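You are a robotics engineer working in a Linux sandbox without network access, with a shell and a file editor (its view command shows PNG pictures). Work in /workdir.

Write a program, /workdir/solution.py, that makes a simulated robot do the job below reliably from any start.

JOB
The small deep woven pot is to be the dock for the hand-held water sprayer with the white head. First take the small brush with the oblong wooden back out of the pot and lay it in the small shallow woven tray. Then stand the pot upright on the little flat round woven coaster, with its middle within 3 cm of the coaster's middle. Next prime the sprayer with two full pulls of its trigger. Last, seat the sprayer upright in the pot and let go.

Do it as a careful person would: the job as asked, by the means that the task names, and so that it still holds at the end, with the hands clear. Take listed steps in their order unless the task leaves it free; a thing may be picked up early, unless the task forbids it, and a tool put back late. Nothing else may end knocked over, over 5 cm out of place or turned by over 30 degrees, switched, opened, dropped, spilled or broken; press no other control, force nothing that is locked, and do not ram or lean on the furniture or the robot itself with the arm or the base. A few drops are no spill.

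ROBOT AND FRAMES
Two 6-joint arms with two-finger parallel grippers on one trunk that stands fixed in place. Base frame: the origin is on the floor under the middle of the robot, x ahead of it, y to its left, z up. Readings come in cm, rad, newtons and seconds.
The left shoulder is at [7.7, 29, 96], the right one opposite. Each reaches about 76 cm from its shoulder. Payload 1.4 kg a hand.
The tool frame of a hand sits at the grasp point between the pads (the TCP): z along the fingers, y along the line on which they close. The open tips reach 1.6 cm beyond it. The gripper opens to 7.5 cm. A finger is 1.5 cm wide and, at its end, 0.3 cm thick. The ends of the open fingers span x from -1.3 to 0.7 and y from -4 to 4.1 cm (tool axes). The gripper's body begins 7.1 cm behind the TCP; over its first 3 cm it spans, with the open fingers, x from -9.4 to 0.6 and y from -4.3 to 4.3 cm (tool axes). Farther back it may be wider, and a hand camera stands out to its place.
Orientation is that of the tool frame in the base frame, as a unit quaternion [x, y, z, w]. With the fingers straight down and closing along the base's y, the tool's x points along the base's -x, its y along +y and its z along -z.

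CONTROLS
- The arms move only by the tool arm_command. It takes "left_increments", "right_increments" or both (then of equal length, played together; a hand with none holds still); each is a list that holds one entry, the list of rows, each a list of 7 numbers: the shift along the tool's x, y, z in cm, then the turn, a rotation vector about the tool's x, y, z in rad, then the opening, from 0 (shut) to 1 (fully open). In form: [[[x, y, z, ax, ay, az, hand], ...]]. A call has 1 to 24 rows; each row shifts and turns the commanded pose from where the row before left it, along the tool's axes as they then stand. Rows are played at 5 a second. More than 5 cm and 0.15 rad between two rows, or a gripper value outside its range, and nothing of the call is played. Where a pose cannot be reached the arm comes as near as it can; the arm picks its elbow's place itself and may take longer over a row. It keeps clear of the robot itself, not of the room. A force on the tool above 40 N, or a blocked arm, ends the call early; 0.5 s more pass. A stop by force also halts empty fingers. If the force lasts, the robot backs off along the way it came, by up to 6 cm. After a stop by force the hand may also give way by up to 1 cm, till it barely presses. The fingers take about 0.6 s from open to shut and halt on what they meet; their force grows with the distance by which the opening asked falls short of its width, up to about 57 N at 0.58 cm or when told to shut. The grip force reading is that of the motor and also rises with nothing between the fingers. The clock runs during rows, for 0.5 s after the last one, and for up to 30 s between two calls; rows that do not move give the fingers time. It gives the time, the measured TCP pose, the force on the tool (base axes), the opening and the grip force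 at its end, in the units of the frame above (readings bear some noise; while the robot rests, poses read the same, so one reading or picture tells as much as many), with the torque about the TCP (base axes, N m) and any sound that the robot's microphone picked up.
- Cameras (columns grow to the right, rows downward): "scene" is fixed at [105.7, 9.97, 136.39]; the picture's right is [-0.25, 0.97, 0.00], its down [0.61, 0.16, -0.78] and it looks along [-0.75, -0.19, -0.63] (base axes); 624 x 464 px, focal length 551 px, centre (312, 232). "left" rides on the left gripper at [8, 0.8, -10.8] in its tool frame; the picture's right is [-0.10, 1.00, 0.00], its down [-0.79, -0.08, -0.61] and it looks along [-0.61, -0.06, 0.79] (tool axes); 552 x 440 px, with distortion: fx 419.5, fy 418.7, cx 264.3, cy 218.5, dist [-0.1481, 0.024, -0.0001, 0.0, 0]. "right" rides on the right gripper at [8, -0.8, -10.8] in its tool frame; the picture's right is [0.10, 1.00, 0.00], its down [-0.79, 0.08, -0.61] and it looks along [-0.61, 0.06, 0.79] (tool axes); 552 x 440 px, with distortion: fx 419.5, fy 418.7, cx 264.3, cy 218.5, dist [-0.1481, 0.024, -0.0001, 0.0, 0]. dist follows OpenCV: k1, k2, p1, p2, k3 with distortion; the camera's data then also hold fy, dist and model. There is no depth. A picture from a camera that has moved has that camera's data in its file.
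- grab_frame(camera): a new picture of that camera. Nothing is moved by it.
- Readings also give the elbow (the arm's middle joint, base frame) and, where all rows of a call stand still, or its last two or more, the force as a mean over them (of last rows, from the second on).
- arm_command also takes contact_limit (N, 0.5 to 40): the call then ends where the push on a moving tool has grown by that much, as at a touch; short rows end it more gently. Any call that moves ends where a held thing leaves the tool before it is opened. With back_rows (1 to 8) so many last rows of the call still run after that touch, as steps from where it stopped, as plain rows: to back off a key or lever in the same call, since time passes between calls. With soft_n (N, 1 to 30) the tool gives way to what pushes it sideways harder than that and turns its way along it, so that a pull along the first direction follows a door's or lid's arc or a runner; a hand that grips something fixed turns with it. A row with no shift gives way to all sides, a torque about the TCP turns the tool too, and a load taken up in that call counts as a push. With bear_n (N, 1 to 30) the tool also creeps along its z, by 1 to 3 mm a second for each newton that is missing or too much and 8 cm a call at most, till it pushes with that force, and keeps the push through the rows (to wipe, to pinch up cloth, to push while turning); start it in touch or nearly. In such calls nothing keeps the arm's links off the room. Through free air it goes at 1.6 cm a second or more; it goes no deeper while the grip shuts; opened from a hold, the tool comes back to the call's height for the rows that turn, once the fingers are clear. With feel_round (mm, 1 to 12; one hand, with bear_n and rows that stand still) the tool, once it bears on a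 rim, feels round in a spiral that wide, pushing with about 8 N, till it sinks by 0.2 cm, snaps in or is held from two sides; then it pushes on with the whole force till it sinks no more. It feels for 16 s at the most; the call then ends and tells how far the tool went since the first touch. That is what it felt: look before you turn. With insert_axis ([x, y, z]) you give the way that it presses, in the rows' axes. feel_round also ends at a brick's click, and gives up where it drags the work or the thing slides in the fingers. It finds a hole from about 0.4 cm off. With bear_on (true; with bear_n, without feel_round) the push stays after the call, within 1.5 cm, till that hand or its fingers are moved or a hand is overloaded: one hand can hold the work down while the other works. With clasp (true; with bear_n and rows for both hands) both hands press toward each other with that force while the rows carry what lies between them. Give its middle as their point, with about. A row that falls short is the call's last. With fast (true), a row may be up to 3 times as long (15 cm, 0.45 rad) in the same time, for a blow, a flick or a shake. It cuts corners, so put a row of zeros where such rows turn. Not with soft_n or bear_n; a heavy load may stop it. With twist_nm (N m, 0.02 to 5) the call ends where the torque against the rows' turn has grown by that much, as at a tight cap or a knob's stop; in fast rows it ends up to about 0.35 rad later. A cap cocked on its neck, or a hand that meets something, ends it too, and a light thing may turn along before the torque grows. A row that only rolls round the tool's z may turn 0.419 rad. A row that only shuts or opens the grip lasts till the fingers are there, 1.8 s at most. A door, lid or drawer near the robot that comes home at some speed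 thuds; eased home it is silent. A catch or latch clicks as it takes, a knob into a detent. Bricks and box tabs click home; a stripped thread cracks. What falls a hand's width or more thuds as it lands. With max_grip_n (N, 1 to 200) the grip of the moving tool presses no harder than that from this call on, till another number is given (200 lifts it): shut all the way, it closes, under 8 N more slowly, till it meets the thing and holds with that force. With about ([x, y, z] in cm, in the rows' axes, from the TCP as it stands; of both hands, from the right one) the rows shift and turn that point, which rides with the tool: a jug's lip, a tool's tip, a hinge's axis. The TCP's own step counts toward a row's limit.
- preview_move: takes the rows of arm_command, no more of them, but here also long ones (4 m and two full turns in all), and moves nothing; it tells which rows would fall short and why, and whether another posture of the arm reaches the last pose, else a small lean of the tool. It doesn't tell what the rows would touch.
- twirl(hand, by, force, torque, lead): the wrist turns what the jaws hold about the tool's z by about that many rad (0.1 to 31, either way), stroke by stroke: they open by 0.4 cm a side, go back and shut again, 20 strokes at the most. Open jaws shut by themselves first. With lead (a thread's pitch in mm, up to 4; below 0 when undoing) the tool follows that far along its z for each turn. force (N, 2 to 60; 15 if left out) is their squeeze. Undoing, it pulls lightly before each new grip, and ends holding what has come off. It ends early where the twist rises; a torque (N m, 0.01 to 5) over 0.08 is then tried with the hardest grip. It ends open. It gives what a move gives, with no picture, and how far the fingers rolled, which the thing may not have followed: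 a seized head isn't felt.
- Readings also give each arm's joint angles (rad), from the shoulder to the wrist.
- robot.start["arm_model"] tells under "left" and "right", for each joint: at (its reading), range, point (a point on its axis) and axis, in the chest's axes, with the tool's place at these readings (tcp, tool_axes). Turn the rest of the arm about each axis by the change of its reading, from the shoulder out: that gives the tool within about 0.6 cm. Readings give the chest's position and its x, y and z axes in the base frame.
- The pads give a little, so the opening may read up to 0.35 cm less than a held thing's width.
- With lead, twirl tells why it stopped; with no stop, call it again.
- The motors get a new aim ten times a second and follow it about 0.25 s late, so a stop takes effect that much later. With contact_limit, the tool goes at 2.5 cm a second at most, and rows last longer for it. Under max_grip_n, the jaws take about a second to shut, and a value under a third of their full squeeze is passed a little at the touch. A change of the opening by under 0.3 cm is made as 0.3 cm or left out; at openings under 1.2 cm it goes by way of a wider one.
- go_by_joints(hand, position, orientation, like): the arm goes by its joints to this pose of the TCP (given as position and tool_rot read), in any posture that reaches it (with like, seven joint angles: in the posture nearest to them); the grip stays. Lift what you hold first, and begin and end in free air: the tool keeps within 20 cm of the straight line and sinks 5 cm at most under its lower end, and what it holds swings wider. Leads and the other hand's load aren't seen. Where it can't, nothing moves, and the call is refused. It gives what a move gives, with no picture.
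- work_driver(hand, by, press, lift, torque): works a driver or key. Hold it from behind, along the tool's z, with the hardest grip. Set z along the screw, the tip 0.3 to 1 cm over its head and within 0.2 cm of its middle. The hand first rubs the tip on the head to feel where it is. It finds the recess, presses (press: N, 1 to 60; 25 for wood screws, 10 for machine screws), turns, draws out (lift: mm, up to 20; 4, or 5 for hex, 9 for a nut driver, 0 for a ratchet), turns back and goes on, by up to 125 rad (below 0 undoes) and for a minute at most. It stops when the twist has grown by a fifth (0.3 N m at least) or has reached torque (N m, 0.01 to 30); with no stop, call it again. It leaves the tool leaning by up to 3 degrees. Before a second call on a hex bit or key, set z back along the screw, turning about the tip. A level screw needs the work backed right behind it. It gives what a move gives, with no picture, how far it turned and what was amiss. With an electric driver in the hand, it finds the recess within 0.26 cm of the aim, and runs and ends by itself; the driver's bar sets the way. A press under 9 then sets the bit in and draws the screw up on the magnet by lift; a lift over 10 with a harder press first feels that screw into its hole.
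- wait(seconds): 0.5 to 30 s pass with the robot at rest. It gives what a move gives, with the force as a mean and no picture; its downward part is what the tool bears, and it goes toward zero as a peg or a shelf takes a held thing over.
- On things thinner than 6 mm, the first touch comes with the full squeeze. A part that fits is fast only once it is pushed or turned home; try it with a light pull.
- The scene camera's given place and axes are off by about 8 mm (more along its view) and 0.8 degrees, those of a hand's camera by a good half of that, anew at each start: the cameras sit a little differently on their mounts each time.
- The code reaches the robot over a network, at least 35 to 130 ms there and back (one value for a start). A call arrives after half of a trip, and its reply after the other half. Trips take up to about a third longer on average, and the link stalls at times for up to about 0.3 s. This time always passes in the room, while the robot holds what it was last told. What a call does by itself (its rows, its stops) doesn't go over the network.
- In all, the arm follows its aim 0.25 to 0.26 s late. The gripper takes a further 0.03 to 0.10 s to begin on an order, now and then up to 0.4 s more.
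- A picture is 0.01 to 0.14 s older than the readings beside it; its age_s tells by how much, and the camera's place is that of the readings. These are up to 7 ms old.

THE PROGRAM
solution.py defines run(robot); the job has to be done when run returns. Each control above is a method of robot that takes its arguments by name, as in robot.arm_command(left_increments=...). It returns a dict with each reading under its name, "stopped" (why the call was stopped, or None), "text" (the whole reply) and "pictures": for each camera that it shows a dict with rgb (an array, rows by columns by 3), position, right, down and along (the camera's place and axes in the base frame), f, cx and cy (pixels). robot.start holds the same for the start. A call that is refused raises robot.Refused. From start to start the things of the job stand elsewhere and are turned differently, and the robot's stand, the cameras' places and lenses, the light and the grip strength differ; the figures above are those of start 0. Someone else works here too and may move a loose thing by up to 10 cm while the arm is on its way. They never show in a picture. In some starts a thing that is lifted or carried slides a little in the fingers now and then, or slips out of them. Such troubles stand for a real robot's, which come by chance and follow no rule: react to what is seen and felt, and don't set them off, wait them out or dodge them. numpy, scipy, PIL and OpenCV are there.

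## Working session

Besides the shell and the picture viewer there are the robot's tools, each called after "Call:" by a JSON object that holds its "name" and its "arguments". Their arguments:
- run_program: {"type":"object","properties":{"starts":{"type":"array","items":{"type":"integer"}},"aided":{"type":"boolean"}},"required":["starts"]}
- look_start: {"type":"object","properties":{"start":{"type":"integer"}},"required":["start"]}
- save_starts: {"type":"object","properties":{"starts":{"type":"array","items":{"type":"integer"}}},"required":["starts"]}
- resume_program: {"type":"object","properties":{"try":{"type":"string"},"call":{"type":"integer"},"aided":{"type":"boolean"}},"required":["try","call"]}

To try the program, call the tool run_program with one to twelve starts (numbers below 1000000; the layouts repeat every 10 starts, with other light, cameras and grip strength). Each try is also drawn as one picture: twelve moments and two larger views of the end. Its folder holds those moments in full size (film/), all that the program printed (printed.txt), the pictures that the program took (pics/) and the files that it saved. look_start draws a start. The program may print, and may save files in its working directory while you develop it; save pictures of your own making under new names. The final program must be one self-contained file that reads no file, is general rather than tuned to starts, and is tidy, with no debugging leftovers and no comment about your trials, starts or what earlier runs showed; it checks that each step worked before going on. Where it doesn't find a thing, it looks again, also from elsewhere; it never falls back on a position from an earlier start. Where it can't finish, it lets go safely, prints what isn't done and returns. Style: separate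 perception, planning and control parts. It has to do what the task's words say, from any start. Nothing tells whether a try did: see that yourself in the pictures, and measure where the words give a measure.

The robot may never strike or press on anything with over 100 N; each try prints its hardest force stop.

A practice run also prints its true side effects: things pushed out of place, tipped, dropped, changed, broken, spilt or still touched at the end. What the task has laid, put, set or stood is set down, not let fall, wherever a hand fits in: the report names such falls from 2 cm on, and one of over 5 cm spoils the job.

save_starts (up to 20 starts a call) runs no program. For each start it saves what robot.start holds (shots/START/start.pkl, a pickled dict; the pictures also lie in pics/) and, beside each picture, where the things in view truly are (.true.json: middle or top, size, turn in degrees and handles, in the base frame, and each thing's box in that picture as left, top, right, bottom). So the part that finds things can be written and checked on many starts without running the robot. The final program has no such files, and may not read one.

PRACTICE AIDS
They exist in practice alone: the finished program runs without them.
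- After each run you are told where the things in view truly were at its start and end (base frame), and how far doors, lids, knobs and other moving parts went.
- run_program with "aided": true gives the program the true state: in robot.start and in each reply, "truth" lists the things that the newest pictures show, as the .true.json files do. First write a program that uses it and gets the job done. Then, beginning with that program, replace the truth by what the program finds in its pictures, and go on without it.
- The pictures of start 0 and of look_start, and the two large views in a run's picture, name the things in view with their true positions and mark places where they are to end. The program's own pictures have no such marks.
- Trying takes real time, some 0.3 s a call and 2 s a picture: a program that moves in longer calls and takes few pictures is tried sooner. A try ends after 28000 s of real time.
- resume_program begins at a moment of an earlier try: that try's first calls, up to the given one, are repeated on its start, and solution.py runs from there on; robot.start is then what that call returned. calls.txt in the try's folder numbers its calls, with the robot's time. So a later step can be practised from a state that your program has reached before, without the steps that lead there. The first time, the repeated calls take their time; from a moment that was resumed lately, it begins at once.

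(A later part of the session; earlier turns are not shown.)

```bash
cd /workdir/dev; cat src/a_base.py src/b_picture.py
```

```text
"""Dock a water sprayer in a woven pot.

The brush goes from the pot into the tray, the pot onto the coaster; the sprayer is primed
with two pulls of its trigger and then seated in the pot.

Parts: geometry and shapes, perception (Picture, Sighting, World, Eyes), planning (Kinematics,
Planner), control (Hands, Skills) and the job itself (Job). Lengths are in cm, angles in rad.
"""
import contextlib
import itertools
from collections import namedtuple

import cv2
import numpy as np
from numpy.linalg import inv
from scipy.spatial import ConvexHull
from scipy.spatial.transform import Rotation

HANDS = ("left", "right")
UP = np.array([0.0, 0.0, 1.0])
TABLE_Z = 72.0
DEG = np.pi / 180


class Setback(Exception):
    """A step did not work out as planned."""


# ======================================================================================
# Geometry and shapes
# ======================================================================================

def pose(position=(0, 0, 0), rotation=np.eye(3)):
    """4 x 4 transforms; the arguments may hold many."""
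    position, rotation = np.asarray(position, float), np.asarray(rotation, float)
    result = np.zeros(np.broadcast_shapes(position.shape[:-1], rotation.shape[:-2]) + (4, 4))
    result[..., :3, :3], result[..., :3, 3], result[..., 3, 3] = rotation, position, 1
    return result


def turn(axis, angle):
    """Rotation matrices about the axis "x", "y" or "z"."""
    i, j = {"x": (1, 2), "y": (2, 0), "z": (0, 1)}[axis]
    result = np.broadcast_to(np.eye(3), np.shape(angle) + (3, 3)).copy()
    result[..., i, i] = result[..., j, j] = np.cos(angle)
    result[..., j, i], result[..., i, j] = np.sin(angle), -np.sin(angle)
    return result


def rotation_of(vector):
    return Rotation.from_rotvec(vector).as_matrix()


def vector_of(rotation):
    return Rotation.from_matrix(rotation).as_rotvec()


def nudge(six):
    """The transform of a shift (first three) and a rotation vector (last three)."""
    return pose(six[..., :3], rotation_of(six[..., 3:]))


def six_of(transform):
    return np.concatenate([transform[..., :3, 3], vector_of(transform[..., :3, :3])], -1)


def apply(transform, points):
    return points @ np.swapaxes(transform[..., :3, :3], -1, -2) + transform[..., None, :3, 3]


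def shifted(transform, shift):
    return pose(shift) @ transform


def yaw_of(transform):
    return np.arctan2(transform[1, 0], transform[0, 0])


def lean_of(transform):
    return np.arccos(transform[..., 2, 2].clip(-1, 1))


def wrapped(angle, period=2 * np.pi):
    return (angle + period / 2) % period - period / 2


def gap(a, b):
    """Level distance between the origins of two transforms."""
    return np.linalg.norm((a - b)[..., :2, 3], axis=-1)


def way_length(a, b, per_rad):
    """How far apart two poses are; a turn counts so many cm to the rad."""
    step = six_of(inv(a) @ b)
    return np.maximum(np.linalg.norm(step[..., :3], axis=-1), per_rad * np.linalg.norm(step[..., 3:], axis=-1))


def other_hand(hand):
    return HANDS[hand == "left"]


def lathe(*profile, sides=32):
    """Points of a round solid, from (radius, height) pairs."""
    a = np.linspace(0, 2 * np.pi, sides, endpoint=False)
    return np.array([(r * c, r * s, z) for r, z in profile for c, s in zip(np.cos(a), np.sin(a))])


def box(xs, ys, zs):
    return np.array(list(itertools.product(xs, ys, zs)), float)


def slab(profile, half_width):
    """Points of a flat solid, from its outline in x and z."""
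    return np.array([(x, y, z) for x, z in profile for y in (-half_width, half_width)])


# A thing is a list of convex parts; its origin lies in the middle of its foot, and its x runs
# along the brush's back or the sprayer's nozzle. The cue tells how a part shows in a picture.
Part = namedtuple("Part", "cue points")
POT_RADIUS, POT_HEIGHT = 6.1, 5.9
SHAPES = {
    "tray": [Part("weave", lathe((6.8, 0.0), (7.8, 0.8), (8.25, 2.1)))],
    "pot": [Part("weave", lathe((4.9, 0.0), (5.7, 1.0), (6.05, 2.6), (POT_RADIUS, 5.8)))],
    "coaster": [Part("weave", lathe((4.6, 0.2)))],
    "brush": [Part("wood", np.vstack([box((-4.0, 4.0), (-1.8, 1.8), (2.7, 3.1)),
                                      box((-4.7, 4.7), (-1.0, 1.0), (2.7, 3.1)),
                                      box((-4.2, 4.2), (-1.4, 1.4), (3.4,))])),
              Part(None, box((-4.3, 4.3), (-1.5, 1.5), (0.0, 2.1)))],
    "sprayer": [Part("blue", lathe((1.8, 14.3), (1.8, 16.0), sides=20)),
                Part("blue", slab([(3.15, 19.3), (3.95, 19.3), (4.65, 16.6), (3.87, 16.6)], 0.65)),
                Part("blue", slab([(3.87, 16.6), (4.65, 16.6), (4.45, 14.55), (3.85, 14.55)], 0.65)),
                Part("blue", lathe((0.75, 5.1), (0.65, 6.2), sides=12)[:, [2, 1, 0]] + 20.3 * UP),
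                Part(None, box((-2.8, 5.1), (-1.1, 1.1), (19.25, 21.4))),
                Part(None, lathe((1.1, 16.0), (1.1, 19.3), sides=12)),
                Part(None, lathe((3.2, 0.0), (3.2, 11.2), (1.55, 14.3), sides=16))],
}


def rolled_brush(angle):
    """The brush's parts after it has rolled over, when all of its back's edge shows."""
    back, bristles = SHAPES["brush"]
    back = back._replace(points=np.vstack([back.points, back.points[:16] - 0.75 * UP]))
    roll = pose(1.7 * UP, turn("x", angle)) @ pose(-1.7 * UP)
    return [part._replace(points=apply(roll, part.points)) for part in (back, bristles)]


# The looks that a thing may have when it has fallen: its parts, and how far it may lean on a wall.
FALLS = {"brush": list(itertools.product((SHAPES["brush"], rolled_brush(75 * DEG), rolled_brush(np.pi)),
                                         DEG * np.array([0, 18, 32, 46, 60])))}
POINTS = {name: np.vstack([part.points for part in parts]) for name, parts in SHAPES.items()}
ROUND = ("tray", "pot", "coaster")
RESTS_ON = {"brush": ("pot", "tray"), "pot": ("coaster",), "sprayer": ("pot",)}
WEIGHT = {"brush": 0.3, "pot": 0.6, "sprayer": 2.9}     # N
FLOOR = 0.38        # height of the coaster's top and of the pot's and the tray's floor
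FULL_OPENING = 7.5
THINNEST = 0.12     # opening under which shut fingers are empty


# The things as bodies to keep clear of: upright tubes (x, inner and outer radius, bottom, top).
BODIES = {"tray": [(0, 7.0, 8.3, 0, 2.2)], "pot": [(0, 5.55, 6.15, 0, POT_HEIGHT)], "coaster": [(0, -9, 4.6, 0, FLOOR)],
          "brush": [(x, -9, 1.9, 0, 3.4) for x in (-3, 0, 3)],
          "sprayer": [(0, -9, 3.2, 0, 13), (0, -9, 1.8, 13, 19.2), (4, -9, 0.8, 14.5, 19.2),
                      *[(x, -9, 1.3, 19.2, 21.4) for x in (-1.7, 0.5, 2.8, 5)]]}


def clearance(points, name, place, solid=False):
    """Distance of points from a thing; as a solid, a pot is taken to be full to its rim."""
    x, inner, outer, bottom, top = np.array(BODIES[name]).T
    local = apply(inv(place), points)
    radius = np.hypot(local[..., :1] - x, local[..., 1:2])
    aside = radius - outer if solid else np.maximum(radius - outer, inner - radius)
    above = np.maximum(local[..., 2:] - top, bottom - local[..., 2:])
    return (np.hypot(aside.clip(0), above.clip(0)) + np.maximum(aside, above).clip(None, 0)).min(-1)


def finger(side, opening, whole=False):
    """One finger in the tool frame: its slim end, or all of it."""
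    cuts = [(1.6, -0.6, 0.6, 0.2), (-0.6, -2.2, 0.62, 0.55)] + whole * [(-7.1, -7.5, 0.7, 2.7)]
    return np.vstack([box((top, bottom), (side * opening / 2, side * (opening / 2 + thick)), (z,))
                      for z, top, bottom, thick in cuts])


# ======================================================================================
# Perception
# ======================================================================================

def disc(size):
    size = max(3, int(size) | 1)
    return cv2.getStructuringElement(cv2.MORPH_ELLIPSE, (size, size))


def blurred(image, sigma):
    return cv2.GaussianBlur(image, (0, 0), sigma)


def lookup(image, pixels):
    """Interpolated values of an image at these pixels; zero outside of it."""
    flat = np.clip(pixels, -9, 9999).reshape(-1, pixels.shape[-2], 2).astype(np.float32)
    rows = [cv2.remap(image, flat[i:i + 30000], None, cv2.INTER_LINEAR)
            for i in range(0, len(flat), 30000)]
    return np.vstack(rows).reshape(pixels.shape[:-1])


class Picture:
    """One picture with its lens, and the cues by which the things show in it."""

    def __init__(self, camera, data):
        self.camera, self.rgb = camera, data["rgb"].astype(np.float32)
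        self.focal = np.array([data["f"], data.get("fy", data["f"])])
        self.centre = np.array([data["cx"], data["cy"]]) - 0.5
        self.radial = data.get("dist", (0, 0))[:2]
        axes = np.array([data["right"], data["down"], data["along"]]).T
        self.given_pose = pose(data["position"], Rotation.from_matrix(axes).as_matrix())
        self.cues = {}

    def project(self, points):
        """Pixels of points in the camera's frame."""
        flat = points[..., :2] / np.maximum(points[..., 2:], 0.5)
        r2 = np.minimum((flat ** 2).sum(-1, keepdims=True), 1.2)
        return flat * (1 + self.radial[0] * r2 + self.radial[1] * r2 ** 2) * self.focal + self.centre

    def scale(self, points):
        """Pixels per cm at points in the camera's frame."""
        return self.focal[0] / np.maximum(points[..., 2], 4.0)

    def cover(self, solids):
        """Mask of the pixels that these convex solids cover (points in the camera's frame)."""
        mask = np.zeros(self.rgb.shape[:2], np.uint8)
        for points in solids:
            if points[:, 2].max() > 1:
                hull = cv2.convexHull(np.round(self.project(points)).astype(np.int32))
                cv2.fillConvexPoly(mask, hull, 1)
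        return mask

    def cue(self, kind, scale):
        """Map from 0 to 1 of how much each pixel looks like this kind, at about this scale."""
        scale = 1.3 ** round(np.log(scale) / np.log(1.3)) if kind in ("weave", "wood") else 0
        if (kind, scale) not in self.cues:
            self.cues[kind, scale] = np.clip(getattr(self, "_" + kind)(scale), 0, 1).astype(np.float32)
        return self.cues[kind, scale]

    def _weave(self, scale):
        grey = np.log(blurred(self.rgb.mean(2), max(0.5, 0.04 * scale)) + 8)
        kernel = disc(max(7, 0.8 * scale))
        ripple = (cv2.morphologyEx(grey, cv2.MORPH_CLOSE, kernel)
                  - cv2.morphologyEx(grey, cv2.MORPH_OPEN, kernel))
        return (ripple - 0.12) / 0.35

    def _wood(self, scale):
        colour = np.log(blurred(self.rgb, max(0.7, 0.04 * scale)) + 15)
        tints = colour[..., 0] - colour[..., 1], colour[..., 1] - colour[..., 2]
        red, yellow = (tint - np.median(tint) for tint in tints)
        warm = np.minimum((red - 0.06) / 0.08, (0.7 - yellow) / 0.15).clip(0, 1) * (1 - self.cue("weave", scale))
        light = np.exp(colour[..., 0])
        patches = cv2.morphologyEx(warm * light, cv2.MORPH_OPEN, disc(0.7 * scale))
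        brightest = cv2.dilate(patches, np.ones((int(4 * scale),) * 2))
        warm *= ((light / (brightest + 1) - 0.35) / 0.2).clip(0, 1)
        return cv2.morphologyEx(warm, cv2.MORPH_OPEN, disc(0.7 * scale))

    def _blue(self, _):
        colour = blurred(self.rgb, 0.6)
        colour = colour / np.median(colour.reshape(-1, 3) / (colour.mean(2).reshape(-1, 1) + 1), axis=0)
        return ((colour[..., 2] - colour[..., 0]) / (colour[..., 2] + 15) - 0.15) / 0.3

    def _dark(self, _):
        return (5.5 - np.log(blurred(self.rgb[..., 0], 0.6) + 8)) / 3


def outline(pixels, count):
    """Evenly spaced samples on the convex outline of projected points (many sets at once).

    Gives the two point indices between which each sample lies, its share of the way from the
    first to the second, its pixel and the outward normal.
    """
    angles = np.linspace(0, 2 * np.pi, count, endpoint=False) + 0.01
    corners = np.argmax(pixels @ np.array([np.cos(angles), np.sin(angles)]), axis=-2)
    starts = np.take_along_axis(pixels, corners[..., None], -2)
    steps = np.roll(starts, -1, -2) - starts
    lengths = np.linalg.norm(steps, axis=-1) + 1e-9
    ends = np.cumsum(lengths, -1)
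    way = (np.arange(count) + 0.5) / count * ends[..., -1:]
    side = (way[..., None] > ends[..., None, :]).sum(-1)
    first, second, length, end = (np.take_along_axis(a, side, -1)
                                  for a in (corners, np.roll(corners, -1, -1), lengths, ends))
    start, step = (np.take_along_axis(a, side[..., None], -2) for a in (starts, steps))
    share = 1 - (end - way) / length
    normal = step[..., ::-1] * (1, -1) / length[..., None]
    return first, second, share, start + share[..., None] * step, normal


# A measurement of a small step away from a pose, as information matrix and vector; how many
# points of the outline have an edge in the picture, and their share of those in view.
Match = namedtuple("Match", "matrix vector count share")

# Random steps of several sizes, with which the surroundings of a pose are sampled.
SCATTER = (np.random.default_rng(0).normal(size=(900, 6))
           * np.repeat([0, 0.15, 0.4, 1, 1.4], [1, 99, 200, 400, 200])[:, None])


class Sighting:
    """Matches the parts of one thing against one picture; poses are in the camera's frame."""

    PROBE = {"weave": 0.7, "wood": 0.6, "blue": 0.3, "dark": 0.15}   # cm either side of an outline
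    CONTRAST = {"weave": 0.25, "wood": 0.3, "blue": 0.35, "dark": 0.06}
    SEARCH = {"weave": 1.2, "wood": 1.1, "blue": 0.6, "dark": 0.2}   # cm within which edges are sought

    def __init__(self, picture, parts, hidden, near):
        self.picture, self.all_parts = picture, parts
        self.parts = [p for p in parts if p.cue]
        self.kind = self.parts[0].cue
        self.middle = self.parts[0].points.mean(0)
        self.seen = np.ones(picture.rgb.shape[:2], np.float32) - hidden
        self.cue = picture.cue(self.kind, float(self.scale(near)))

    def scale(self, place):
        return self.picture.scale(apply(place, self.middle[None]))[..., 0]

    def stepped(self, place, steps):
        """The poses after small steps, which turn the thing about the middle of its first part."""
        return place @ pose(self.middle) @ nudge(steps) @ pose(-self.middle)

    def fill(self, places):
        """How much the middle of the first part looks like the thing at each pose; a cheap test."""
        core = self.middle + np.abs(self.parts[0].points - self.middle).max(0)[[1, 1, 2]] * lathe((0.7, 0.3), sides=6)
        return lookup(self.cue * self.seen, self.picture.project(apply(places, core))).mean(-1)

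    def score(self, places, parts=None):
        """Contrast across the outline at each pose (to 1), and the share of the outline in view."""
        reach = np.maximum(self.PROBE[self.kind] * self.scale(places), 1.5)[..., None, None]
        contrast, shown = [], []
        for part in self.parts[:parts]:
            *_, pixel, normal = outline(self.picture.project(apply(places, part.points)), 24)
            inner, outer = pixel - reach * normal, pixel + reach * normal
            seen = lookup(self.seen, inner) * lookup(self.seen, outer)
            contrast.append(seen * (lookup(self.cue, inner) - lookup(self.cue, outer)))
            shown.append(seen)
        weights = np.array([2.0] + [1.0] * (len(shown) - 1))
        return (np.average(np.mean(values, -1), 0, weights) for values in (contrast, shown))

    def edges(self, place, search):
        """Outline points, their normals, their edges in the picture, and how many are in view."""
        scale = float(self.scale(place))
        width = int(max(3, self.PROBE[self.kind] * scale))
        reach = int(max(5, 2 * search * self.SEARCH[self.kind] * scale))
        offsets = 0.5 * (np.arange(-reach - width, reach + width) + 0.5)
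        found, in_view = [], 0
        for part in self.parts:
            first, second, share, _, normal = outline(self.picture.project(apply(place, part.points)), 60)
            points = part.points[first] + share[:, None] * (part.points[second] - part.points[first])
            pixel = self.picture.project(apply(place, points))
            probes = pixel[:, None] + offsets[:, None] * normal[:, None]
            sums = np.pad(np.cumsum(lookup(self.cue, probes), 1), ((0, 0), (1, 0)))
            step = (2 * sums[:, width:-width] - sums[:, :-2 * width] - sums[:, 2 * width:]) / width
            best = np.argmax(step - 0.05 * np.linspace(-1, 1, 2 * reach + 1) ** 2, axis=1)
            edge = pixel + 0.5 * (best - reach)[:, None] * normal
            across = np.array([-0.5, 0, 0.5])[:, None] * width * normal[:, None]
            sharp = (step.max(1) > self.CONTRAST[self.kind]) & (best > 0) & (best < 2 * reach)
            clear = [lookup(self.seen, at[:, None] + across).min(1) > 0.9 for at in (pixel, edge)]
            shown = clear[0] & (clear[1] | ~sharp) & ~self.screened(part, place, points)
            good = shown & sharp
            found.append((points[good], normal[good], edge[good]))
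            in_view += shown.sum()
        return *(np.vstack(column) for column in zip(*found)), in_view

    def screened(self, part, place, points):
        """Which points of a part lie behind, or at the joint with, another part of the thing."""
        eye = inv(place)[:3, 3]
        rays = (eye - points) / np.linalg.norm(eye - points, axis=1, keepdims=True)
        way = points[:, None] + np.arange(0, 8, 0.5)[:, None] * rays[:, None]
        result = np.zeros(len(points), bool)
        for other in self.all_parts:
            if other is not part:
                faces = ConvexHull(other.points).equations
                result |= ((way @ faces[:, :3].T + faces[:, 3]).max(-1) < 0.08).any(1)
        return result

    def guess(self, place, covariance):
        """The likely step away from a pose after which the outline has the most contrast."""
        root, best = np.linalg.cholesky(covariance), np.zeros(6)
        for draws in (SCATTER, 0.25 * SCATTER[::3]):
            draws = best + draws
            score, _ = self.score(self.stepped(place, draws @ root.T))
            best = draws[np.argmax(score - 0.004 * (draws ** 2).sum(1))]
        return root @ best

    def fit(self, place, covariance):
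        """Measures the step from a pose to where the picture shows the thing; None if it doesn't."""
        step, prior = self.guess(place, covariance), inv(4 * covariance)
        noise = 0.7 + {"weave": 0.07, "wood": 0.09}.get(self.kind, 0.01) * float(self.scale(place))
        nudges = np.vstack([np.zeros(6), 1e-4 * np.eye(6)])
        for search in (1.0, 0.8, 0.6, 0.5):
            points, normal, edge, in_view = self.edges(self.stepped(place, step), search)
            if len(points) < 8:
                return None
            for _ in range(3):
                pixels = self.picture.project(apply(self.stepped(place, step + nudges), points))
                misses = ((edge - pixels) * normal).sum(-1)
                miss, slope = misses[0], (misses[0] - misses[1:]).T / 1e-4
                spread = max(noise, 1.5 * np.median(np.abs(miss)))
                weight = 0.2 / noise ** 2 / (1 + (miss / spread) ** 2) ** 2
                matrix, vector = slope.T @ (weight[:, None] * slope), slope.T @ (weight * (miss + slope @ step))
                step = np.linalg.solve(prior + matrix, vector)
        count = (np.abs(miss) < 2.7 * noise).sum()
        return Match(matrix, vector, count, count / in_view)
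```

```bash
cd /workdir/dev; cat src/d_world.py
```

```text
class World:
    """Where the things and the hands truly are: one Kalman filter over all pictures.

    Beside the things' poses it keeps the errors of the scene camera, of each hand camera's mount,
    of each arm's joint readings, and a rest of each hand's error that drifts as the arm moves.
    """

    SPREAD = {"scene": [0.9, 0.9, 1.4] + 3 * [0.8 * DEG], "mount": 3 * [0.45] + 3 * [0.45 * DEG],
              "joints": DEG * np.array([1.5, 2.5, 3.5, 5.0, 2.5, 3.5]), "drift": 3 * [0.35] + 3 * [0.7 * DEG],
              "upright": [1, 1, 0.03, 0.004, 0.004, 0.15], "tumbled": [1, 1, 0.3, 0.08, 0.08, 0.15],
              "held": [0.4, 0.15, 0.4, 0.03, 0.07, 0.04]}

    def __init__(self, start):
        keys = [("scene", None), *itertools.product(("mount", "joints", "drift"), HANDS), *SHAPES]
        self.slot = {key: np.arange(6 * i, 6 * i + 6) for i, key in enumerate(keys)}
        self.numbers = np.zeros(6 * len(keys))
        self.covariance = np.diag(np.concatenate([self.SPREAD.get(key[0], np.zeros(6)) for key in keys]) ** 2)
        self.arms = {h: Kinematics(start["arm_model"][h], np.array(start["chest position"])) for h in HANDS}
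        self.anchor, self.held, self.read, self.opening, self.posture, self.mount = {}, {}, {}, {}, {}, {}
        self.parts, self.lost, self.fallen = dict(SHAPES), set(SHAPES), set()
        self.take_readings(start)
        for hand in HANDS:
            self.mount[hand] = inv(self.read[hand]) @ Picture(hand, start["pictures"][hand]).given_pose
            # The joints' errors turn the hand, but before the shoulder they hardly shift the fingertips.
            posture = self.arms[hand].posture(pose(self.arms[hand].base + (28, 0, -8), aimed(0, 0.25)))[0]
            slope = self.slope(lambda numbers: self.hand_error(hand, posture, numbers))
            self.update(slope, Match(np.diag([5.0, 5, 5, 0, 0, 0]), np.zeros(6), 0, 0), np.zeros((6, 6)))

    # ---- the filter ----

    def slope(self, pose_of):
        """How a pose that is a function of the numbers changes with each of them."""
        return six_of(inv(pose_of(self.numbers)) @ pose_of(self.numbers + 1e-5 * np.eye(len(self.numbers)))).T / 1e-5

    def update(self, slope, match, bias):
        """Takes in a measurement with this covariance of its bias, unless it is too far off."""
        spread = np.eye(6) + match.matrix @ (slope @ self.covariance @ slope.T + bias)
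        if match.vector @ np.linalg.solve(spread @ match.matrix + 1e-6 * np.eye(6), match.vector) > 25:
            return False
        gain = self.covariance @ slope.T @ inv(spread)
        self.numbers = self.numbers + gain @ match.vector
        covariance = self.covariance - gain @ match.matrix @ slope @ self.covariance
        self.covariance = (covariance + covariance.T) / 2
        return True

    def loosen(self, key, spread, keep=1.0):
        """Keeps this share of what is known about one slot, and adds this much doubt."""
        slot = self.slot[key]
        self.numbers[slot] *= keep
        self.covariance[slot] *= keep
        self.covariance[:, slot] *= keep
        has_heading = key not in ROUND or key in self.held.values()
        self.covariance[slot, slot] += np.square(spread) * (1, 1, 1, 1, 1, has_heading)

    def own(self, key, numbers):
        return (self.numbers if numbers is None else numbers)[..., self.slot[key]]

    def snapshot(self):
        return self.numbers.copy(), self.covariance.copy(), dict(self.anchor), dict(self.parts)

    def restore(self, snapshot):
        self.numbers, self.covariance, self.anchor, self.parts = snapshot

    # ---- the robot ----

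    def take_readings(self, reply):
        for hand in HANDS:
            self.read[hand] = pose(reply[hand + "_position"], Rotation.from_quat(reply[hand + "_tool_rot"]).as_matrix())
            self.opening[hand] = reply[hand + "_opening"]
            posture = self.arms[hand].posture(self.read[hand])[0]
            change = np.linalg.norm(posture - self.posture.get(hand, posture))
            keep = np.exp(-change / 1.5 - min(change, 0.03))
            self.posture[hand] = posture
            self.loosen(("drift", hand), np.sqrt(1 - keep ** 2) * np.array(self.SPREAD["drift"]), keep)

    def hand_error(self, hand, posture, numbers=None):
        """Takes the tool frame as it is read in this posture to the true one."""
        arm = self.arms[hand]
        return (inv(arm.tool(posture)) @ arm.tool(posture + self.own(("joints", hand), numbers))
                @ nudge(self.own(("drift", hand), numbers)))

    def tool(self, hand, numbers=None):
        return self.read[hand] @ self.hand_error(hand, self.posture[hand], numbers)

    def as_read(self, hand, tools):
        """What the readings are with the hand truly at these poses."""
        posture = self.arms[hand].posture(tools)[0] - self.own(("joints", hand), None)
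        return tools @ inv(self.hand_error(hand, posture))

    def balls(self, hand, posture, opening):
        return self.arms[hand].balls(posture + self.own(("joints", hand), None), opening)

    def lens(self, hand, numbers=None):
        """The hand camera in the tool frame."""
        return self.mount[hand] @ nudge(self.own(("mount", hand), numbers))

    def eye(self, picture, numbers=None):
        if picture.camera == "scene":
            return picture.given_pose @ nudge(self.own(("scene", None), numbers))
        return self.tool(picture.camera, numbers) @ self.lens(picture.camera, numbers)

    # ---- the things ----

    def standing(self):
        """The things that have been found and are in no hand."""
        return [name for name in SHAPES if name in self.anchor and name not in self.held.values()]

    def place(self, name, numbers=None):
        step = nudge(self.own(name, numbers))
        for hand, load in self.held.items():
            if load == name:
                return self.tool(hand, numbers) @ step @ self.anchor[name]
        return self.anchor[name] @ step

    def base_of(self, name):
        """The thing that this one stands in or on, if any."""
        bases = [base for base in RESTS_ON.get(name, ()) if base in self.standing()]
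        return next((base for base in bases if gap(self.place(name), self.place(base)) < 6), None)

    def grounded(self, name, places):
        """These poses of a thing, raised or lowered until it rests on the table or on a base."""
        floor = TABLE_Z
        for base in set(RESTS_ON.get(name, ())) & set(self.standing()):
            floor = np.where(gap(places, self.place(base)) < 6, self.place(base)[2, 3] + FLOOR, floor)
        lowest = (places[..., 2, :3] @ POINTS[name].T).min(-1) + places[..., 2, 3]
        return shifted(places, (floor - lowest)[..., None] * UP)

    def expect(self, name, place, spread=1.0):
        """A thing rests about here, give or take so many cm."""
        upright = lean_of(place) < 10 * DEG
        if upright:
            place = pose(place[:3, 3], turn("z", yaw_of(place)))
        self.anchor[name] = self.grounded(name, place)
        doubt = np.array(self.SPREAD["upright" if upright else "tumbled"])
        self.loosen(name, doubt * (spread, spread, 1, 1, 1, 1), keep=0.0)

    def take(self, hand, name, tool_in_thing):
        self.held[hand], self.anchor[name] = name, inv(tool_in_thing)
        self.loosen(name, self.SPREAD["held"], keep=0.0)
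        self.fallen.discard(name)

    def slide(self, hand):
        """The load has slid down between the fingers, at most to the ground."""
        name = self.held[hand]
        place = self.place(name)
        drop = np.clip((place - self.grounded(name, place))[2, 3], 0, 3.5)
        self.anchor[name] = inv(self.tool(hand)) @ shifted(place, -drop * UP)
        self.loosen(name, 3 * np.array(self.SPREAD["held"]), keep=0.0)

    def lose(self, name):
        """It is no longer known where a thing is, or whether it is upright."""
        self.lost.add(name)
        self.fallen.add(name)

    def release(self, hand):
        name = self.held[hand]
        place = self.place(name)
        del self.held[hand]
        self.expect(name, pose(place[:3, 3], turn("z", yaw_of(place))))


class Eyes:
    """Takes pictures and brings the world up to date with them."""

    ORDER = ("sprayer", "tray", "pot", "coaster", "brush")
    AREA = ((24, 86), (-46, 46))

    def __init__(self, robot, world):
        self.robot, self.world = robot, world
        self.finger_views = dict.fromkeys(HANDS, 0)

    def look(self, *cameras):
        return self.study([Picture(c, self.robot.grab_frame(camera=c)["pictures"][c]) for c in cameras])

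    def study(self, pictures):
        """Tells for each thing which cameras saw it.

        Lost things are sought anew. So are, with the scene camera's help, things that are missing
        from their place, and bases whose place is hidden: they may have been moved meanwhile.
        """
        world, seen, missed = self.world, {name: set() for name in SHAPES}, set()
        names = [name for name in SHAPES if name not in world.lost]
        for name in world.held.values():
            world.loosen(name, 0.5 * np.array(world.SPREAD["held"]))
        for picture in pictures:
            camera = picture.camera
            if camera in HANDS and camera not in world.held and self.finger_views[camera] < 3:
                self.finger_views[camera] += self.see_fingers(picture)
            matches = {name: self.track(picture, name) for name in names}
            if camera in HANDS and not any(matches.values()) and any(seen[n] and matches[n] is False for n in names):
                world.loosen(("drift", camera), 3 * np.array(world.SPREAD["drift"]))
                matches.update({name: self.track(picture, name) for name in names if seen[name]})
            for name, match in matches.items():
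                if match:
                    seen[name].add(camera)
                elif (match is False or name in ROUND) and name in world.standing() and pictures[0].camera == "scene":
                    missed.add(name)
        for name in self.ORDER:
            if name in world.lost or (name in missed and not seen[name]):
                seen[name] = self.relocate(pictures, name)
        return seen

    # ---- what a picture can show ----

    def hidden(self, picture, name):
        """Pixels in which the robot or another thing may hide this thing."""
        world, eye = self.world, self.world.eye(picture)
        to_camera, mask = inv(eye), np.zeros(picture.rgb.shape[:2], np.uint8)
        far_off = np.array([[999, 0, TABLE_Z]])
        own = apply(world.place(name), SHAPES[name][0].points) if name in world.anchor else far_off
        distance = np.linalg.norm(own - eye[:3, 3], axis=1).max()
        for hand in HANDS:
            if hand == picture.camera:
                mask |= self.own_fingers(picture)
                continue
            centres, radii = world.balls(hand, world.posture[hand], world.opening[hand])
            for centre, radius in zip(apply(to_camera, centres), radii):
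                if 6 < centre[2] < distance + 3 and np.abs(centre[:2]).max() < centre[2]:
                    pixel = tuple(int(v) for v in picture.project(centre))
                    cv2.circle(mask, pixel, int((radius + 0.5) * picture.scale(centre)), 1, -1)
        for other in world.anchor.keys() - {name}:
            points, place = apply(world.place(other), POINTS[other]), to_camera @ world.place(other)
            alike = SHAPES[other][0].cue == SHAPES[name][0].cue
            before = (points[:, 2].max() > own[:, 2].min()
                      and gap(eye, world.place(other)) < np.linalg.norm((own - eye[:3, 3])[:, :2], axis=1).max() + 3)
            if (alike or before) and not (other == "coaster" and name in world.anchor and world.base_of(name) == other):
                cover = picture.cover([apply(place, part.points) for part in SHAPES[other]])
                if (name, other) == ("brush", "pot"):
                    cover &= 1 - picture.cover([apply(place, lathe((POT_RADIUS - 0.5, POT_HEIGHT)))])
                mask |= cv2.dilate(cover, disc(0.8 * picture.scale(place[:3, 3])))
        return mask

    def own_fingers(self, picture):
        solids = [finger(side, self.world.opening[picture.camera], whole=True) for side in (-1, 1)]
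        solids.append(box((-9.4, 0.8), (-7, 7), (-7.0, -7.6)))
        return cv2.dilate(picture.cover([apply(inv(self.world.lens(picture.camera)), s) for s in solids]), disc(9))

    def sighting(self, picture, name, parts):
        world = self.world
        near = world.place(name) if name in world.anchor else pose((*np.mean(self.AREA, 1), TABLE_Z))
        return Sighting(picture, parts, self.hidden(picture, name), inv(world.eye(picture)) @ near)

    # ---- following what is known ----

    def measure(self, sighting, place_of, least_share, bias):
        """Fits a shape near its believed pose and, if it matches, takes that into the filter."""
        world = self.world
        slope = world.slope(lambda numbers: place_of(numbers) @ pose(sighting.middle))
        bias = np.diag(np.square(bias * np.array([1, 1, 0.7, 0.15, 0.15, 0.15])))
        match = sighting.fit(place_of(world.numbers), slope @ world.covariance @ slope.T + bias)
        good = match and match.count >= 14 and match.share >= least_share
        return match if good and world.update(slope, match, bias) else False

    def see_fingers(self, picture):
        """Finds how a camera sits on its mount, from the ends of the open fingers."""
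        def place_of(numbers):
            return inv(self.world.lens(picture.camera, numbers))

        parts = [Part("dark", finger(side, self.world.opening[picture.camera])) for side in (-1, 1)]
        parts.append(Part(None, box((-3, 1), (-6, 6), (-0.45, -0.7))))
        return bool(self.measure(Sighting(picture, parts, 0, place_of(None)), place_of, 0.75, 0.02))

    def track(self, picture, name):
        """A match if the picture shows a thing where it is believed, False if not; None if it can't tell."""
        def place_of(numbers):
            return inv(self.world.eye(picture, numbers)) @ self.world.place(name, numbers)

        place, sighting = place_of(None), self.sighting(picture, name, self.world.parts[name])
        _, shown = sighting.score(place)
        if shown < 0.2:
            return None
        self.world.loosen(name, 0.05 * np.array(self.world.SPREAD["upright"]))
        match = self.measure(sighting, place_of, 0.6, 0.05 + 2 / sighting.scale(place))
        return match or (False if shown > 0.4 else None)

    # ---- finding what is not ----

    def misfit(self, name, places):
        """By how many cm a brush in these poses would be in a wall, or lean on nothing."""
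        if name != "brush":
            return 0
        core = apply(places, box(np.linspace(-3.1, 3.1, 7), (0,), (1.7,)))
        room = np.min([clearance(core, other, self.world.place(other)).min(-1)
                       for other in self.world.standing() if other != name], axis=0) - 1.7
        return (np.where(lean_of(places) > 10 * DEG, np.abs(room), -room) - 0.35).clip(0, 3)

    def search(self, views, name, attitude):
        """The score and the pose with which a thing in this attitude matches some pictures best."""
        def best(places, count, test, checked=False):
            score = sum(test(sighting, to_camera @ places) for sighting, to_camera in views)
            score = score - checked * 0.3 * self.misfit(name, places)
            order = np.argsort(-score, kind="stable")[:count]
            return places[order], score[order[0]]

        def contrast(sighting, places, parts=None):
            return next(sighting.score(places, parts))

        world, upright, step = self.world, lean_of(attitude) < DEG, 1.0 if name in ROUND else 0.6
        anywhere = name in world.lost and name != "brush" and upright
        radius = 4 if name == "brush" and name not in world.fallen else 14
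        spans = self.AREA if anywhere else [(c - radius, c + radius) for c in world.place(name)[:2, 3]]
        spots = np.stack(np.meshgrid(*(np.arange(a, b, step) for a, b in spans), 0), -1).reshape(-1, 3)
        resting = pose(-(attitude @ views[0][0].middle) * (1, 1, 0), attitude)
        places, _ = best(world.grounded(name, pose(spots) @ resting), 200 if name == "brush" else 3000, Sighting.fill)
        if name == "sprayer":
            places, _ = best(places, 80, lambda *view: contrast(*view, parts=1))
        if name not in ROUND:
            spins = pose(rotation=turn("z", np.arange(0, 360, 10) * DEG))
            places = (places[:, None] @ inv(resting) @ spins @ resting).reshape(-1, 4, 4)
        doubt = step * np.array([0.6, 0.6, 0, 0, 0.15 * (not upright), 0.1 * (name not in ROUND)])
        for share in (1, 0.5):
            places, _ = best(places, 10, contrast, checked=True)
            places = views[0][0].stepped(places[:, None], share * doubt * SCATTER[::12])
            places = world.grounded(name, places.reshape(-1, 4, 4))
        places, score = best(places, 1, contrast, checked=True)
        return score * (1 if upright else 0.93), places[0]

    def confirm(self, pictures, name, place, parts):
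        """The matches of the cameras that show a thing so; one has to be clear, and most must agree."""
        self.world.parts[name] = parts
        self.world.expect(name, place, 3.0)
        matches = {picture.camera: self.track(picture, name) for picture in pictures}
        seen = {camera: match for camera, match in matches.items() if match}
        needed = 20 + 6 * sum(bool(part.cue) for part in parts)
        clear = any(match.share > 0.72 and match.count > needed for match in seen.values())
        return seen if clear and sum(match is False for match in matches.values()) <= len(seen) else {}

    def relocate(self, pictures, name):
        """Seeks a thing anew, in every attitude that it may have; tells which cameras show it."""
        world = self.world
        if name == "brush" and name not in world.anchor:
            if "pot" in world.lost:
                return set()
            world.expect(name, world.place("pot"))
        contents = {other: (world.place(other) - world.place(name))[:3, 3]
                    for other in world.standing() if world.base_of(other) == name}
        found = []
        for parts, lean in (name in world.fallen and FALLS.get(name)) or [(world.parts[name], 0)]:
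            views = [(self.sighting(picture, name, parts), inv(world.eye(picture))) for picture in pictures]
            score, place = self.search(views, name, turn("y", lean))
            before = world.snapshot()
            seen = self.confirm(pictures, name, place, parts)
            if seen:
                found.append((score + sum(match.share - 0.55 for match in seen.values()), set(seen), world.snapshot()))
            world.restore(before)
        if not found:
            return set()
        _, seen, state = max(found, key=lambda option: option[0])
        world.restore(state)
        world.lost.discard(name)
        for other, offset in contents.items():
            world.expect(other, pose(world.place(name)[:3, 3] + offset, world.place(other)[:3, :3]))
        return seen
```

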